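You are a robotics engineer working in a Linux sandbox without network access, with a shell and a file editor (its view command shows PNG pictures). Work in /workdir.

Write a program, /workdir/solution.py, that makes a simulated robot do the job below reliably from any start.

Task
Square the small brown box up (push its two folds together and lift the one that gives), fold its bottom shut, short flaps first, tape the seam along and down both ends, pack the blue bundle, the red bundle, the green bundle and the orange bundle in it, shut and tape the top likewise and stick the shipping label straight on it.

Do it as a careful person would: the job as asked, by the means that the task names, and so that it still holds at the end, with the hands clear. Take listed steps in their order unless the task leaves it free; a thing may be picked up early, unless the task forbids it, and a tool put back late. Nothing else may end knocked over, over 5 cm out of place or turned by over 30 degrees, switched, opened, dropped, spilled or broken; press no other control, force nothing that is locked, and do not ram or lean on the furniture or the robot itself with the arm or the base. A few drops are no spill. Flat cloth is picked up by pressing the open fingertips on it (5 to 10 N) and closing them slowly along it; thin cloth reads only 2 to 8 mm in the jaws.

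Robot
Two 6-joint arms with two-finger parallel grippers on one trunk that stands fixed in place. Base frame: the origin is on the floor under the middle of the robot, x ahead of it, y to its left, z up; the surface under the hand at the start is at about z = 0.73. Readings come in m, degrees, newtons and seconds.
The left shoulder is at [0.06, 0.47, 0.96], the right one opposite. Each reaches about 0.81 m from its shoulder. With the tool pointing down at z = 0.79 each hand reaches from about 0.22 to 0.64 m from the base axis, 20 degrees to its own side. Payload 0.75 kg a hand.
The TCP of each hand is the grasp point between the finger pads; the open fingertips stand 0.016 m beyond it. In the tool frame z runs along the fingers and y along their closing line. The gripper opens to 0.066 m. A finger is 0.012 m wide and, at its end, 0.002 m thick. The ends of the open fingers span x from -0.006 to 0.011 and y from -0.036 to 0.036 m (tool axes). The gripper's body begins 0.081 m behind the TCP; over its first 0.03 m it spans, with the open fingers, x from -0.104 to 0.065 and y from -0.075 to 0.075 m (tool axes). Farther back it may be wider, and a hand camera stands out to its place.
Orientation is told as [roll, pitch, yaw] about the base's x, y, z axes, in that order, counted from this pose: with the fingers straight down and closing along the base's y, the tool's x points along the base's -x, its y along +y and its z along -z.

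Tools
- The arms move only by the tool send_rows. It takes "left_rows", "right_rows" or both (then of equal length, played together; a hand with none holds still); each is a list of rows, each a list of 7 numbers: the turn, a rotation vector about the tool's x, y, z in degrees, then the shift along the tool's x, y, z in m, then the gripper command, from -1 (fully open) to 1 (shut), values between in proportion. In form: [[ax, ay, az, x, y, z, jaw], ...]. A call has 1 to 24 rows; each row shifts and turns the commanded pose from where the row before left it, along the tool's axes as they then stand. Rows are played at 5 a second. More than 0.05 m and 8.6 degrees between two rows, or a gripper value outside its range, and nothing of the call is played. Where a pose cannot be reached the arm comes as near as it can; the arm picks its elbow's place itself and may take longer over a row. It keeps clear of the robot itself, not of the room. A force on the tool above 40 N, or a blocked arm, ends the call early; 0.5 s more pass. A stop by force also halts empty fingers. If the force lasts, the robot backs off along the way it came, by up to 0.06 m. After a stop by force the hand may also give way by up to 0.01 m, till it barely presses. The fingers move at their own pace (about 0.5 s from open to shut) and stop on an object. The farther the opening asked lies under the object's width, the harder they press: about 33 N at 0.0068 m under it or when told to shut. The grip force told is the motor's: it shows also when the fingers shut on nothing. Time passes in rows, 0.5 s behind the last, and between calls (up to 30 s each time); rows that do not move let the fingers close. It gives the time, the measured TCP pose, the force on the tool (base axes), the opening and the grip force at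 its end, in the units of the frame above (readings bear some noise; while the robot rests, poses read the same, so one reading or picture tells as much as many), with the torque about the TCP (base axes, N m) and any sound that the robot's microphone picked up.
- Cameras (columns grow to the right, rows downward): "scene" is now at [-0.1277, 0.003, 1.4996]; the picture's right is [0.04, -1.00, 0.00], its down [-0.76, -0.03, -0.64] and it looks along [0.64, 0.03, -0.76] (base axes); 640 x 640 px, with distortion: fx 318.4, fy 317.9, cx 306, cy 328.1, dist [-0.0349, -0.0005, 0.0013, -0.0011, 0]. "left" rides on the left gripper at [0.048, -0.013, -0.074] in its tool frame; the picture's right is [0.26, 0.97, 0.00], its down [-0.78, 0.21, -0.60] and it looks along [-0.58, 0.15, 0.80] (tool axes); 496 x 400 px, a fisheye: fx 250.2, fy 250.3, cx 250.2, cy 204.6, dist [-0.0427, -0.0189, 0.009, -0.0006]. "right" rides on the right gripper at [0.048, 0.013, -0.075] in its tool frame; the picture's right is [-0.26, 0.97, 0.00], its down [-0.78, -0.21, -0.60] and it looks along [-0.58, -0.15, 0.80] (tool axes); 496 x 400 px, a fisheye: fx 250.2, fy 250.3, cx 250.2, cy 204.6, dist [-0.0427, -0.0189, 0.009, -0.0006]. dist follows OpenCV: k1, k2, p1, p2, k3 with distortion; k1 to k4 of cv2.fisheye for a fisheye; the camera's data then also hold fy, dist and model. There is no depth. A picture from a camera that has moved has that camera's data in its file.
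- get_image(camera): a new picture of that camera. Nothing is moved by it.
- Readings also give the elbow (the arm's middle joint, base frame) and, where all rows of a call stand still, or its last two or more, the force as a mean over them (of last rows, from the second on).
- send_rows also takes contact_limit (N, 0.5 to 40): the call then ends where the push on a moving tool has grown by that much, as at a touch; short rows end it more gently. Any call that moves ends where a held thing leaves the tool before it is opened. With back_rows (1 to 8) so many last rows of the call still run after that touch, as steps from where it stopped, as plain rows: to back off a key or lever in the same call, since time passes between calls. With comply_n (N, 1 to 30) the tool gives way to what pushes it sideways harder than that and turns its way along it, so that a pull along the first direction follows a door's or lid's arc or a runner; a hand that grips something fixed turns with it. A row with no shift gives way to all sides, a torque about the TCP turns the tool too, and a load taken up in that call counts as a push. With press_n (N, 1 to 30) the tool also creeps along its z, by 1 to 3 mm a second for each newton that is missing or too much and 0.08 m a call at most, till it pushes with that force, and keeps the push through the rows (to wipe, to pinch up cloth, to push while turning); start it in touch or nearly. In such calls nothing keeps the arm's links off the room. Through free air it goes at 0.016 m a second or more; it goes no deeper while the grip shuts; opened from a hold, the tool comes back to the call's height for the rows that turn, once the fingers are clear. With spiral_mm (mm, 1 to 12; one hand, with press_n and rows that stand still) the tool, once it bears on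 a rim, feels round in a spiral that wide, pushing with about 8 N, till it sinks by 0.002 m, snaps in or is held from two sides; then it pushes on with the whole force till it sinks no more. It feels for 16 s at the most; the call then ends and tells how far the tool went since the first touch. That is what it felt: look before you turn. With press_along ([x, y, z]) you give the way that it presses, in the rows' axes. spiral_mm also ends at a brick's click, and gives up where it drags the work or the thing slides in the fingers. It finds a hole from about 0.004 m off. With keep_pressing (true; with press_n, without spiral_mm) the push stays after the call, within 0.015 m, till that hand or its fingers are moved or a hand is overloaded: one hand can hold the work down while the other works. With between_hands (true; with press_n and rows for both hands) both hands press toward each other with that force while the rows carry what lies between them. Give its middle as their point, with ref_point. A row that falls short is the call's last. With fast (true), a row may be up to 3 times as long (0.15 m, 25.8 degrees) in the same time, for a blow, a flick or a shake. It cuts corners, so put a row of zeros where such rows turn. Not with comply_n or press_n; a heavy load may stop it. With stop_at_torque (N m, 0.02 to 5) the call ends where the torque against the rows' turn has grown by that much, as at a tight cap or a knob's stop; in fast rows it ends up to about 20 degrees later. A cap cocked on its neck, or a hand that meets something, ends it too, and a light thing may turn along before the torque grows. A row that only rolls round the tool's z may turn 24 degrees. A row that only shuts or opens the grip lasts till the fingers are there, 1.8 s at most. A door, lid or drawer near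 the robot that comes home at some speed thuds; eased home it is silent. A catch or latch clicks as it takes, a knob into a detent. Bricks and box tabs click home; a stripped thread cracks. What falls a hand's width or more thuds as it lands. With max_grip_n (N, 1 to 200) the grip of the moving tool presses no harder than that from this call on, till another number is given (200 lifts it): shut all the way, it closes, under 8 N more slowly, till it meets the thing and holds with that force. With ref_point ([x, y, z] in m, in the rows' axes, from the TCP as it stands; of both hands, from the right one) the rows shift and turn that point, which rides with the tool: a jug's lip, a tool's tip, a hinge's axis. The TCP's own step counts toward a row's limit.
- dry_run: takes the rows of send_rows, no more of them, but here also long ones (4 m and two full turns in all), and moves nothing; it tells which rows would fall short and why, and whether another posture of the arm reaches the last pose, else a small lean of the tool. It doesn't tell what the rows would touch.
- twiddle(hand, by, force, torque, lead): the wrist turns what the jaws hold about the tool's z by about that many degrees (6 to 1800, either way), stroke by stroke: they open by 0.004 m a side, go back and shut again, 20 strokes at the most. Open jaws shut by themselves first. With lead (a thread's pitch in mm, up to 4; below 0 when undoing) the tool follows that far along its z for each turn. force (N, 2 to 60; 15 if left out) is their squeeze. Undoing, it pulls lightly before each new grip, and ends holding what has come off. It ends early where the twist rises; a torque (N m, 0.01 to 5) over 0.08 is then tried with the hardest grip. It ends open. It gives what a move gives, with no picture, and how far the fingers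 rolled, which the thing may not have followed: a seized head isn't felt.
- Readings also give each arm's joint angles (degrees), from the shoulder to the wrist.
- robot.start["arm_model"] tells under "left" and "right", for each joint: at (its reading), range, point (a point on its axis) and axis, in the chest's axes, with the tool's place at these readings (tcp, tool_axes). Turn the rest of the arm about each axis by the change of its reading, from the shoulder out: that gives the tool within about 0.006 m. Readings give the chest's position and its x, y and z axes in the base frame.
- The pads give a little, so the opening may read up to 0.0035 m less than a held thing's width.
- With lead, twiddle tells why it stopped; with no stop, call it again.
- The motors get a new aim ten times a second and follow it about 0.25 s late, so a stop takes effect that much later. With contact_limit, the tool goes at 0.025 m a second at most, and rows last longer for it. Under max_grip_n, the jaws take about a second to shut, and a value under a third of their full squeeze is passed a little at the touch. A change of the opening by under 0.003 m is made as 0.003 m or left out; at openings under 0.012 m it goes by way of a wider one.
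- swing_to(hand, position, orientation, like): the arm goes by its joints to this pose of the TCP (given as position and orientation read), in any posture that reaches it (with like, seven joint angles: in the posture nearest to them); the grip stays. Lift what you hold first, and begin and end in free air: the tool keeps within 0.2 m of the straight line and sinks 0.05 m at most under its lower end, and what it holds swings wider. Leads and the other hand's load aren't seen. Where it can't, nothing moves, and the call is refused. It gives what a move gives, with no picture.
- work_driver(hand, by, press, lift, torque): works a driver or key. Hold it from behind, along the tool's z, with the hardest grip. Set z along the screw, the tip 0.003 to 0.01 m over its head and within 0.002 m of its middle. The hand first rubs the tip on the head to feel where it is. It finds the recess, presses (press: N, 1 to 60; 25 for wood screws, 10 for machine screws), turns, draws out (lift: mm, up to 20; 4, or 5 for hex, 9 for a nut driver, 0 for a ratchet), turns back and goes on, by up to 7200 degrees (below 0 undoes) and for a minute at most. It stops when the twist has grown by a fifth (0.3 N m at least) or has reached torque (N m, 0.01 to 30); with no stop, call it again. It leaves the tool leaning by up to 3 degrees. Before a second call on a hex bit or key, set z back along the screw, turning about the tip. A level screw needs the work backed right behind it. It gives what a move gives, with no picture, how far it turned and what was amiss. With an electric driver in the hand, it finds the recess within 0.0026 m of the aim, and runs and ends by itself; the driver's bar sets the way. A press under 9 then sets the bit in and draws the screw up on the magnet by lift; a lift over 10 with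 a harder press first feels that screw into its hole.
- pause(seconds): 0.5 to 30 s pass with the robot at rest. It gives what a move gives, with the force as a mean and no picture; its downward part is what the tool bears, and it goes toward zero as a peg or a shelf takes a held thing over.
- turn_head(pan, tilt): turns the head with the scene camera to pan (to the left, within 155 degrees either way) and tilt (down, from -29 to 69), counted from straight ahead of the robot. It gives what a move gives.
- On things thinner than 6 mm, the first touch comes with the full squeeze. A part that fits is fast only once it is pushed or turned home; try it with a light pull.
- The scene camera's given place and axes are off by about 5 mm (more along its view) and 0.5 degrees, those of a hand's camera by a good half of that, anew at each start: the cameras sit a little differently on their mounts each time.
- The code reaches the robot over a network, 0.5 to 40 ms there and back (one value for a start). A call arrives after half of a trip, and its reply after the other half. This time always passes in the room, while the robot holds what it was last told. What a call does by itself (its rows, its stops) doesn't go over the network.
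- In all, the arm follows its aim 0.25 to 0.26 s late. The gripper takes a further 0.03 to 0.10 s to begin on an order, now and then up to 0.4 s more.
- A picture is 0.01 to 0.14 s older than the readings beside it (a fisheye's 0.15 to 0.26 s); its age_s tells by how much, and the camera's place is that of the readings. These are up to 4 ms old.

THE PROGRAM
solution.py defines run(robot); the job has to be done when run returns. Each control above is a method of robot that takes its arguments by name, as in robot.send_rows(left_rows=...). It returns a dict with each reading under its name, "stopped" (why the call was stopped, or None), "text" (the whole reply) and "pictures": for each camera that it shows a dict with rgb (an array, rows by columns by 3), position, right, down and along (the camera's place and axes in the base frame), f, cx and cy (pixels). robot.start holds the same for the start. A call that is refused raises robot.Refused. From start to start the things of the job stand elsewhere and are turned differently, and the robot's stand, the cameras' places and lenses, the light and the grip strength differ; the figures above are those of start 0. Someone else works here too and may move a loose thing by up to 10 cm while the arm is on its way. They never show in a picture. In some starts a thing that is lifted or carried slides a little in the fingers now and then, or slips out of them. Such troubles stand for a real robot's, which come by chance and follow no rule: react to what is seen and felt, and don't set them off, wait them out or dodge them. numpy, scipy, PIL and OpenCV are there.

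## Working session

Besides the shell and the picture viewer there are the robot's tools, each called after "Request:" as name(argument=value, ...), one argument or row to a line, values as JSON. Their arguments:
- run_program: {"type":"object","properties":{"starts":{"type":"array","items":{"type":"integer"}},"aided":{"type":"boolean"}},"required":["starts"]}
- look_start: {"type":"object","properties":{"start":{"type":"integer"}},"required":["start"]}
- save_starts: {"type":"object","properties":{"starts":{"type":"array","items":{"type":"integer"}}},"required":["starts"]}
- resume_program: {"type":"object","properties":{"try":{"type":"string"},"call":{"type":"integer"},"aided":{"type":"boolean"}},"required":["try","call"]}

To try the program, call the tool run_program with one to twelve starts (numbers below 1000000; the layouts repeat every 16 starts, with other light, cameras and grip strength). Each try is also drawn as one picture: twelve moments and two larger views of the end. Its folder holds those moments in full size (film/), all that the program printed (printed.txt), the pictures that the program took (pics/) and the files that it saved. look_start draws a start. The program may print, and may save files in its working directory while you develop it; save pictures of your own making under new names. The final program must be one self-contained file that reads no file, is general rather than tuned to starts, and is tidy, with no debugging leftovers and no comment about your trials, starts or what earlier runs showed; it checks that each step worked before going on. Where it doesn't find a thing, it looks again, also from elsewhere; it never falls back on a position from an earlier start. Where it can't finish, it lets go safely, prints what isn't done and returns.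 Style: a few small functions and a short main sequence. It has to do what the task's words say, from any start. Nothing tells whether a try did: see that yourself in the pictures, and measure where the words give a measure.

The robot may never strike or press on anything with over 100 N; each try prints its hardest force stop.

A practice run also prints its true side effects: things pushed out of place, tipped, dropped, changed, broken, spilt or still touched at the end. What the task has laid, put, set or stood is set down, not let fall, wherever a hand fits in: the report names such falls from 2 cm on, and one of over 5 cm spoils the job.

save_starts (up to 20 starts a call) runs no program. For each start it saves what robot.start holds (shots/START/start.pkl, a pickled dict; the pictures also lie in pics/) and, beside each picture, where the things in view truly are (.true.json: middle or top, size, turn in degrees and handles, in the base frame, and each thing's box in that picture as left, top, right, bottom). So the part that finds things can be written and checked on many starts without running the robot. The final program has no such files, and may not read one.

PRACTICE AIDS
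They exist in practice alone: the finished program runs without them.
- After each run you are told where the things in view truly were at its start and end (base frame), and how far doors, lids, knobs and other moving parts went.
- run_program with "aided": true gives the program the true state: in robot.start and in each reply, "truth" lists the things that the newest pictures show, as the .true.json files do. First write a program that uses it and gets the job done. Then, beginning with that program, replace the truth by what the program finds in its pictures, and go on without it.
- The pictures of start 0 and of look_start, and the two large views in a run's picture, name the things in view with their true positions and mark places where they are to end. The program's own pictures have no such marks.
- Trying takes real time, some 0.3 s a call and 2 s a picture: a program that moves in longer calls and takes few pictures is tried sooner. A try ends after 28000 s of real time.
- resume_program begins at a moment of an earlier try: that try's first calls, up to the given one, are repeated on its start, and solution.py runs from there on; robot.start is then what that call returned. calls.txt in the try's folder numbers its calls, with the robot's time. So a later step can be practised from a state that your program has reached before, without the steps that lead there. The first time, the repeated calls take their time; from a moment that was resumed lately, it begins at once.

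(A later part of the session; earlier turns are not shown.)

```bash
cd /workdir; ls; ls dev; wc -l dev/*.py
```

```text
__pycache__
dev
pics
runs
shots
solution.py
start0
base.py
box.py
build.sh
calan.py
cam.py
crop.py
dev2.py
devtools.py
e10.py
e11.py
e12.py
e13.py
e14.py
e15.py
e16.py
e17.py
e18.py
e19.py
e2.py
e20.py
e21.py
e22.py
e23.py
e24.py
e25.py
e26.py
e27.py
e28.py
e29.py
e3.py
e30.py
e31.py
e32.py
e33.py
e34.py
e35.py
e36.py
e37.py
e38.py
e4.py
e5.py
e6.py
e7.py
e8.py
e9.py
explore1.py
fake.py
find.py
last.sh
layouts.py
mont.py
motion.py
off.py
old
see.py
see.sh
steps.py
t_kin.py
turn_ok.py
vision.py
   119 dev/base.py
    16 dev/box.py
    15 dev/calan.py
    40 dev/cam.py
    12 dev/crop.py
    37 dev/dev2.py
   105 dev/devtools.py
    11 dev/e10.py
    10 dev/e11.py
    41 dev/e12.py
    25 dev/e13.py
    13 dev/e14.py
    12 dev/e15.py
    17 dev/e16.py
    13 dev/e17.py
    26 dev/e18.py
    21 dev/e19.py
    30 dev/e2.py
    19 dev/e20.py
    10 dev/e21.py
    12 dev/e22.py
    19 dev/e23.py
    15 dev/e24.py
     9 dev/e25.py
    15 dev/e26.py
     5 dev/e27.py
    12 dev/e28.py
    16 dev/e29.py
    10 dev/e3.py
     9 dev/e30.py
    15 dev/e31.py
    45 dev/e32.py
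    26 dev/e33.py
    13 dev/e34.py
    13 dev/e35.py
    15 dev/e36.py
    27 dev/e37.py
     8 dev/e38.py
    21 dev/e4.py
    15 dev/e5.py
    28 dev/e6.py
    19 dev/e7.py
    28 dev/e8.py
     8 dev/e9.py
    38 dev/explore1.py
    53 dev/fake.py
   158 dev/find.py
    36 dev/layouts.py
    18 dev/mont.py
   265 dev/motion.py
    45 dev/off.py
     8 dev/see.py
   244 dev/steps.py
     8 dev/t_kin.py
    41 dev/turn_ok.py
   180 dev/vision.py
  2089 total
```

```bash
cd /workdir; cat dev/base.py dev/motion.py
```

```text
import numpy as np
import cv2
from scipy.ndimage import convolve1d
from scipy.spatial.transform import Rotation as Rot

HANDS = ("left", "right")
DOWN = np.diag([-1.0, 1.0, -1.0])
X, Y, Z = np.eye(3)


def unit(v):
    v = np.asarray(v, float)
    return v / np.linalg.norm(v)


def turned(vector):
    return cv2.Rodrigues(np.asarray(vector, float))[0]


def rot(axis, deg):
    return turned(unit(axis) * np.radians(deg))


def pose(p=(0, 0, 0), R=None):
    T = np.eye(4)
    T[:3, 3] = p
    if R is not None:
        T[:3, :3] = R
    return T


def inv(T):
    return pose(-T[:3, :3].T @ T[:3, 3], T[:3, :3].T)


def at(T, p):
    return np.asarray(p, float) @ T[:3, :3].T + T[:3, 3]


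def shifted(T, d):
    return pose(T[:3, 3] + d, T[:3, :3])


def rpy(o):
    return Rot.from_euler("xyz", o, degrees=True).as_matrix() @ DOWN


def angles(R):
    return Rot.from_matrix(R @ DOWN).as_euler("xyz", degrees=True)


def rotvec(R):
    return cv2.Rodrigues(R)[0].ravel()


def aim(z, x=None, y=None):
    """Tool axes with the fingers along z and the x or y axis as near as can be to the one given."""
    z = unit(z)
    x = np.cross(y, z) if x is None else np.asarray(x, float) - z * np.dot(x, z)
    x = unit(x)
    return np.column_stack([x, np.cross(z, x), z])


def heading(T):
    return np.degrees(np.arctan2(T[1, 0], T[0, 0]))


def blend(A, B, s):
    turn = turned(s * rotvec(A[:3, :3].T @ B[:3, :3]))
    return pose(A[:3, 3] + s * (B[:3, 3] - A[:3, 3]), A[:3, :3] @ turn)


def gap(A, B):
    return np.linalg.norm(A[:3, 3] - B[:3, 3]), np.degrees(np.linalg.norm(rotvec(A[:3, :3].T @ B[:3, :3])))


UPPER, FORE, HAND_LENGTH, KINK = np.hypot(0.3, 0.06), 0.3, 0.2, np.degrees(np.arctan2(0.06, 0.3))
LIMITS = np.array([[-175, 175], [-104, 70], [20, 178], [-175, 175], [-105, 126], [-175, 175]], float)
SIDE = {"left": -1, "right": 1}


def shoulder(h):
    return np.array([0.06, -0.47 * SIDE[h], 0.96])


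def links(h, q):
    """Points and axes of the six joints, and the tool's pose, at these joint angles."""
    s = SIDE[h]
    R1 = rot(Z, s * q[0])
    R2 = R1 @ rot(Y, q[1])
    elbow = shoulder(h) + R2 @ [0.06, 0, 0.3]
    R3 = R2 @ rot(Y, q[2])
    wrist = elbow + FORE * R3[:, 2]
    R4 = R3 @ rot(Z, s * q[3])
    R5 = R4 @ rot(Y, q[4])
    R6 = R5 @ rot(Z, s * q[5])
    points = np.array([shoulder(h), shoulder(h), elbow, wrist, wrist, wrist])
    axes = np.array([s * Z, R1[:, 1], R1[:, 1], s * R3[:, 2], R4[:, 1], s * R5[:, 2]])
    return points, axes, pose(wrist + HAND_LENGTH * R6[:, 2], R6)


def postures(h, T):
    """Joint angles with the elbow up that put the tool at T: the two ways of the wrist."""
    s = SIDE[h]
    w = T[:3, 3] - HAND_LENGTH * T[:3, 2] - shoulder(h)
    d = np.linalg.norm(w)
    c = (d * d - UPPER ** 2 - FORE ** 2) / (2 * UPPER * FORE)
    if abs(c) >= 1:
        return []
    bend = np.arccos(c)
    lean = np.arctan2(np.hypot(w[0], w[1]), w[2]) - np.arctan2(FORE * np.sin(bend), UPPER + FORE * c)
    q1, q2, q3 = np.degrees(np.arctan2(w[1], w[0])), np.degrees(lean) - KINK, np.degrees(bend) + KINK
    M = (rot(Z, q1) @ rot(Y, q2 + q3)).T @ T[:3, :3]
    a, b, g = np.degrees([np.arctan2(M[1, 2], M[0, 2]), np.arccos(np.clip(M[2, 2], -1, 1)), np.arctan2(M[2, 1], -M[2, 0])])
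    return [np.array([s * q1, q2, q3, wrap(s * (a + k)), sign * b, wrap(s * (g + k))]) for k, sign in ((0, 1), (180, -1))]


def wrap(deg, period=360.0):
    return (deg + period / 2) % period - period / 2


MOST_LEAD = np.array([2.5, 1.0, 1.0, 1.5, 1.2, 1.0])
GIVE = np.array([0.73, 0.22, 0.25, 1.2, 0.6, 2.5])


class Failed(Exception):
    """A step that could not be done."""


def weight(h, q):
    """The moment of the arm's own weight about each joint, in units of its own."""
    points, axes, T = links(h, q)
    masses = ((0.9, points[2], 1), (1.0, points[3], 2), (1.2, points[3] + 0.1 * T[:3, 2], 5))
    return sum(m * np.einsum("ij,ij->i", np.cross(c - points, -Z), axes) * (np.arange(6) <= last) for m, c, last in masses)


def lag(h, q, way):
    """How far each joint comes to rest behind its command, after moving this way."""
    g = weight(h, q)
    return way * np.array([0.3, 0.08 + 0.55 * abs(g[1]), 0.46, 0.17, 0.14, 0.28]) - g * [0, 1.03, 0.85, 4.2, 3.5, 0]


def along(way, s):
    i = min(int(s), len(way) - 2)
    return blend(way[i], way[i + 1], s - i)


def branch(h, way, near=None):
    """The degrees left to the joints' limits along a way, and the posture to begin it in."""
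    path = [along(way, s) for s in np.linspace(0, len(way) - 1, 6 * len(way) - 5)] if len(way) > 1 else way
    found = [postures(h, T) for T in path]
    if not all(found):
        return -99.0, None
    ranked = []
    for first in found[0]:
        qs = [first]
        for options in found[1:]:
            qs.append(min((qs[-1] + wrap(q - qs[-1]) for q in options), key=lambda q: np.abs(q - qs[-1]).sum()))
        room = np.minimum(qs - LIMITS[:, 0], LIMITS[:, 1] - qs).min()
        ranked.append((min(room, 12) - (0 if near is None else np.abs(first - near).sum() / 500), room, first))
    return max(ranked, key=lambda b: b[0])[1:]


def corners(*spans):
    return np.array(np.meshgrid(*spans)).reshape(3, -1).T


HAND = np.vstack([corners((-0.003, 0.009), (-0.036, 0.036), 0.017), corners((-0.026, 0.028), (-0.059, 0.059), -0.045),
                  corners((-0.035, 0.02), (-0.075, 0.075), (-0.1, -0.068)), corners((-0.11, -0.06), (-0.022, 0.022), (-0.135, -0.09)),
                  corners(0.062, (-0.03, 0.03), (-0.09, -0.065)), corners((-0.04, 0.04), (-0.04, 0.04), -0.23)])
CLEAR, REACH = 0.965, 0.585
PARKED = np.array([0.0, -11, 104, 0, 87, 0])


class Arm:
    def __init__(self, name):
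        self.name = name
        self.jaw = self.told_jaw = -1.0
        self.way, self.offset = np.zeros((2, 6))
        self.held = np.zeros((0, 3))
        self.reset(None, None, None)

    def true(self, q):
        return links(self.name, q + self.offset)[2]

    def correct(self, offset):
        self.offset = offset
        self.goal = self.true(self.q)

    def lowest(self, T):
        return at(T, np.vstack([HAND, self.held]))[:, 2].min()

    def aloft(self, T):
        """T, raised till the hand is above everything on the table, and drawn in if the arm is too short for that."""
        T = shifted(T, max(0, CLEAR - self.lowest(T)) * Z)
        out = at(T, -HAND_LENGTH * Z) - shoulder(self.name)
        spare = np.sqrt(max(REACH ** 2 - out[2] ** 2, 0)) / np.hypot(*out[:2]) - 1
        return shifted(T, min(spare, 0) * out * [1, 1, 0])

    def solve(self, T, near):
        found = postures(self.name, T)
        if not found:
            raise Failed(f"the {self.name} hand does not reach {np.round(T[:3, 3], 3)}")
        return min((q - self.offset for q in found), key=lambda q: np.abs(q - near).sum())

    def follow(self, path):
        qs = [self.q]
        for T in path:
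            qs.append(self.solve(T, qs[-1]))
        return np.array(qs[1:])

    def commands(self, path):
        """The poses to command for a path, with the joints' friction, sag and give under the load allowed for."""
        qs, told = self.follow(path), [self.told]
        for i, q in enumerate(qs, 1):
            points, axes, T = links(self.name, q)
            load, trim = (old + (new - old) * i / len(qs) for old, new in zip(self.lead, (self.load, self.trim)))
            give = GIVE * np.einsum("ij,ij->i", np.cross(T[:3, 3] - points, load), axes)
            self.way, self.q = np.clip(self.way + (q - self.q) / 0.2, -1, 1), q
            told.append(links(self.name, q + lag(self.name, q, self.way) + trim + give)[2])
        self.goal, self.told, self.lead = path[-1], told[-1], (self.load, self.trim)
        return told

    def reset(self, q, goal, told):
        self.q, self.goal, self.told = q, goal, told
        self.lead = self.load, self.trim = np.zeros(3), np.zeros(6)


def row(A, B, jaw):
    step = inv(A) @ B
    return [*map(float, np.degrees(rotvec(step[:3, :3]))), *map(float, step[:3, 3]), float(jaw)]


class Rig:
    """The robot with what its hands were last told."""

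    def __init__(self, robot):
        self.robot = robot
        self.read = dict(robot.start)
        self.arm, self.mount = {h: Arm(h) for h in HANDS}, {}

    def call(self, name, **args):
        reply = getattr(self.robot, name)(**args)
        if name != "dry_run":
            self.read.update(reply)
        return reply

    def reading(self, h):
        return pose(self.read[h + "_position"], rpy(self.read[h + "_orientation"]))

    def joints(self, h):
        coarse = np.delete(self.read[h + "_joint angles"], 2)
        fine = [q for q in postures(h, self.reading(h)) if np.abs(q - coarse).max() < 0.5]
        return fine[0] if fine else coarse

    def pose(self, h):
        return self.arm[h].true(self.joints(h))

    def goal(self, h):
        return self.arm[h].goal

    def force(self, h):
        return np.array(self.read[h + "_contact_force"])

    def opening(self, h):
        return self.read[h + "_opening"]

    def picture(self, camera):
        return self.call("get_image", camera=camera)["pictures"][camera]

    def swing(self, h, q):
        """Goes to a posture by the joints, through free air; this also makes the commanded pose known."""
        arm, now = self.arm[h], self.joints(h)
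        way = np.clip((q - now) / 2, -1, 1)
        told = links(h, q + lag(h, q, way))[2]
        try:
            stopped = self.call("swing_to", hand=h, position=told[:3, 3].tolist(), orientation=angles(told[:3, :3]).tolist(),
                                like=np.insert(q, 2, 0).tolist())["stopped"]
        except self.robot.Refused:
            print("REFUSED",np.round(now),np.round(q))
            if arm.goal is None:
                raise
            return self.move(**{h: [arm.true(p) for p in np.linspace(now, q, 25)[1:]]})
        arm.way = way
        arm.reset(q, arm.true(q), told)
        return stopped

    def travel(self, h, q):
        """Raises the hand and swings it to a posture, turning the wrist off to the side where it would dip."""
        arm = self.arm[h]
        if arm.goal is not None and arm.lowest(arm.goal) < CLEAR - 0.005:
            self.relax(h)
            self.move(**{h: arm.aloft(arm.goal)})
        now = self.joints(h)
        old, new = (np.r_[PARKED[:3], p[3:]] for p in (now, q))
        for route in ([now, q], [now, new, q], [now, old, q], [now, old, new, q]):
            if min(arm.lowest(arm.true(p)) for a, b in zip(route, route[1:]) for p in np.linspace(a, b, 15)) > CLEAR - 0.02:
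                break
        for a, b in zip(route, route[1:]):
            for p in np.linspace(a, b, int(np.abs(b - a)[:5].max() / 65) + 2)[1:]:
                if self.swing(h, p):
                    raise Failed(f"the {h} arm met something")

    def enter(self, h, way):
        """Comes down on the first pose of a way, in the posture that can follow all of it."""
        above = self.arm[h].aloft(way[0])
        room, q = branch(h, [above] + way, self.joints(h))
        if room < 0:
            raise Failed(f"the {h} arm cannot follow its way")
        self.travel(h, q - self.arm[h].offset)
        if gap(above, way[0])[0] > 0.001:
            self.move(**{h: way[0]})

    def play(self, paths, **options):
        """Sends rows that take the hands through the poses of their paths; tells why it stopped, if it did."""
        told = {h: self.arm[h].commands(path) for h, path in paths.items()}
        sizes = np.max([[np.max(np.divide(gap(A, B), [0.048, 8.3])) for A, B in zip(t, t[1:])] for t in told.values()], axis=0)
        marks = np.concatenate([[0]] + [i + np.linspace(0, 1, int(size) + 2)[1:] for i, size in enumerate(sizes)])
        jaws = {h: np.linspace(self.arm[h].told_jaw, self.arm[h].jaw, len(marks)) for h in paths}
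        for first in range(0, len(marks) - 1, 24):
            line = {h: [along(t, s) for s in marks[first:first + 25]] for h, t in told.items()}
            rows = {h + "_rows": list(map(row, poses, poses[1:], jaws[h][first + 1:])) for h, poses in line.items()}
            reply = self.call("send_rows", **rows, **options)
            stopped = reply["stopped"] or ("out of reach" if "out of reach" in reply["text"] else None)
            for h in paths:
                self.arm[h].told_jaw = self.arm[h].jaw
                if stopped:
                    self.halted(h, line[h] if "row's line" in stopped else None)
            if stopped:
                return stopped
        return None

    def halted(self, h, line):
        arm, q = self.arm[h], self.joints(h)
        now = links(h, q + lag(h, q, 0))[2]
        if line:
            marks = [blend(A, B, s) for A, B in zip(line, line[1:]) for s in np.linspace(0, 1, 40)]
            now = min(marks, key=lambda T: np.dot(gap(T, now), [1, 0.001]))
        arm.reset(q, self.pose(h), now)

    def move(self, speed=0.18, spin=35.0, options=None, **ways):
        """Takes the hands through their waypoints together."""
        ways = {h: [self.goal(h)] + (list(w) if isinstance(w, list) else [w]) for h, w in ways.items()}
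        legs = max(len(w) for w in ways.values()) - 1
        ways = {h: w + [w[-1]] * (legs + 1 - len(w)) for h, w in ways.items()}
        marks = np.linspace(0, legs, legs * max(1, 24 // legs) + 1)
        cost = np.full(len(marks) - 1, 1e-6)
        for h, w in ways.items():
            path = [along(w, s) for s in marks]
            turns = np.abs(np.diff(self.arm[h].follow(path), axis=0)).max(axis=1)
            cost = np.max([cost, turns / 60, *(np.array([gap(A, B) for A, B in zip(path, path[1:])]) / [speed, spin]).T], axis=0)
        clock = np.concatenate([[0], np.cumsum(cost)])
        where = np.interp(np.linspace(0, clock[-1], int(np.ceil(clock[-1] * 5)) + 1)[1:], clock, marks)
        return self.play({h: [along(w, s) for s in where] for h, w in ways.items()}, **(options or {}))

    def settle(self, *hands, within=0.0015, tries=3):
        """Trims the joints till the hands, in free air, rest at their goals."""
        for _ in range(tries):
            off = [h for h in hands if np.dot(gap(self.pose(h), self.goal(h)), [1, 0.001]) > within]
            if not off:
                return
            for h in off:
                arm = self.arm[h]
                miss = arm.q - self.joints(h)
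                arm.way = np.where(np.abs(miss) > 0.12, np.clip(arm.way + np.sign(miss), -1, 1), arm.way)
                arm.trim = np.clip(arm.trim + 0.8 * miss, -3, 3)
            self.play({h: [self.goal(h)] for h in off})

    def insist(self, *hands, gain=0.8):
        """Makes up for the joints' give under a load, from the next move on."""
        for h in hands:
            arm = self.arm[h]
            arm.trim = np.clip(arm.trim + gain * (arm.q - self.joints(h)), -MOST_LEAD, MOST_LEAD)

    def relax(self, *hands):
        for h in hands:
            self.arm[h].trim, self.arm[h].load = np.zeros(6), np.zeros(3)

    def grip(self, force=200, **jaws):
        for h, jaw in jaws.items():
            self.arm[h].jaw = self.arm[h].told_jaw = jaw
        rows = {h + "_rows": [[0.0] * 6 + [float(jaw)]] for h, jaw in jaws.items()}
        for _ in range(2):
            self.call("send_rows", max_grip_n=force, **rows)
```

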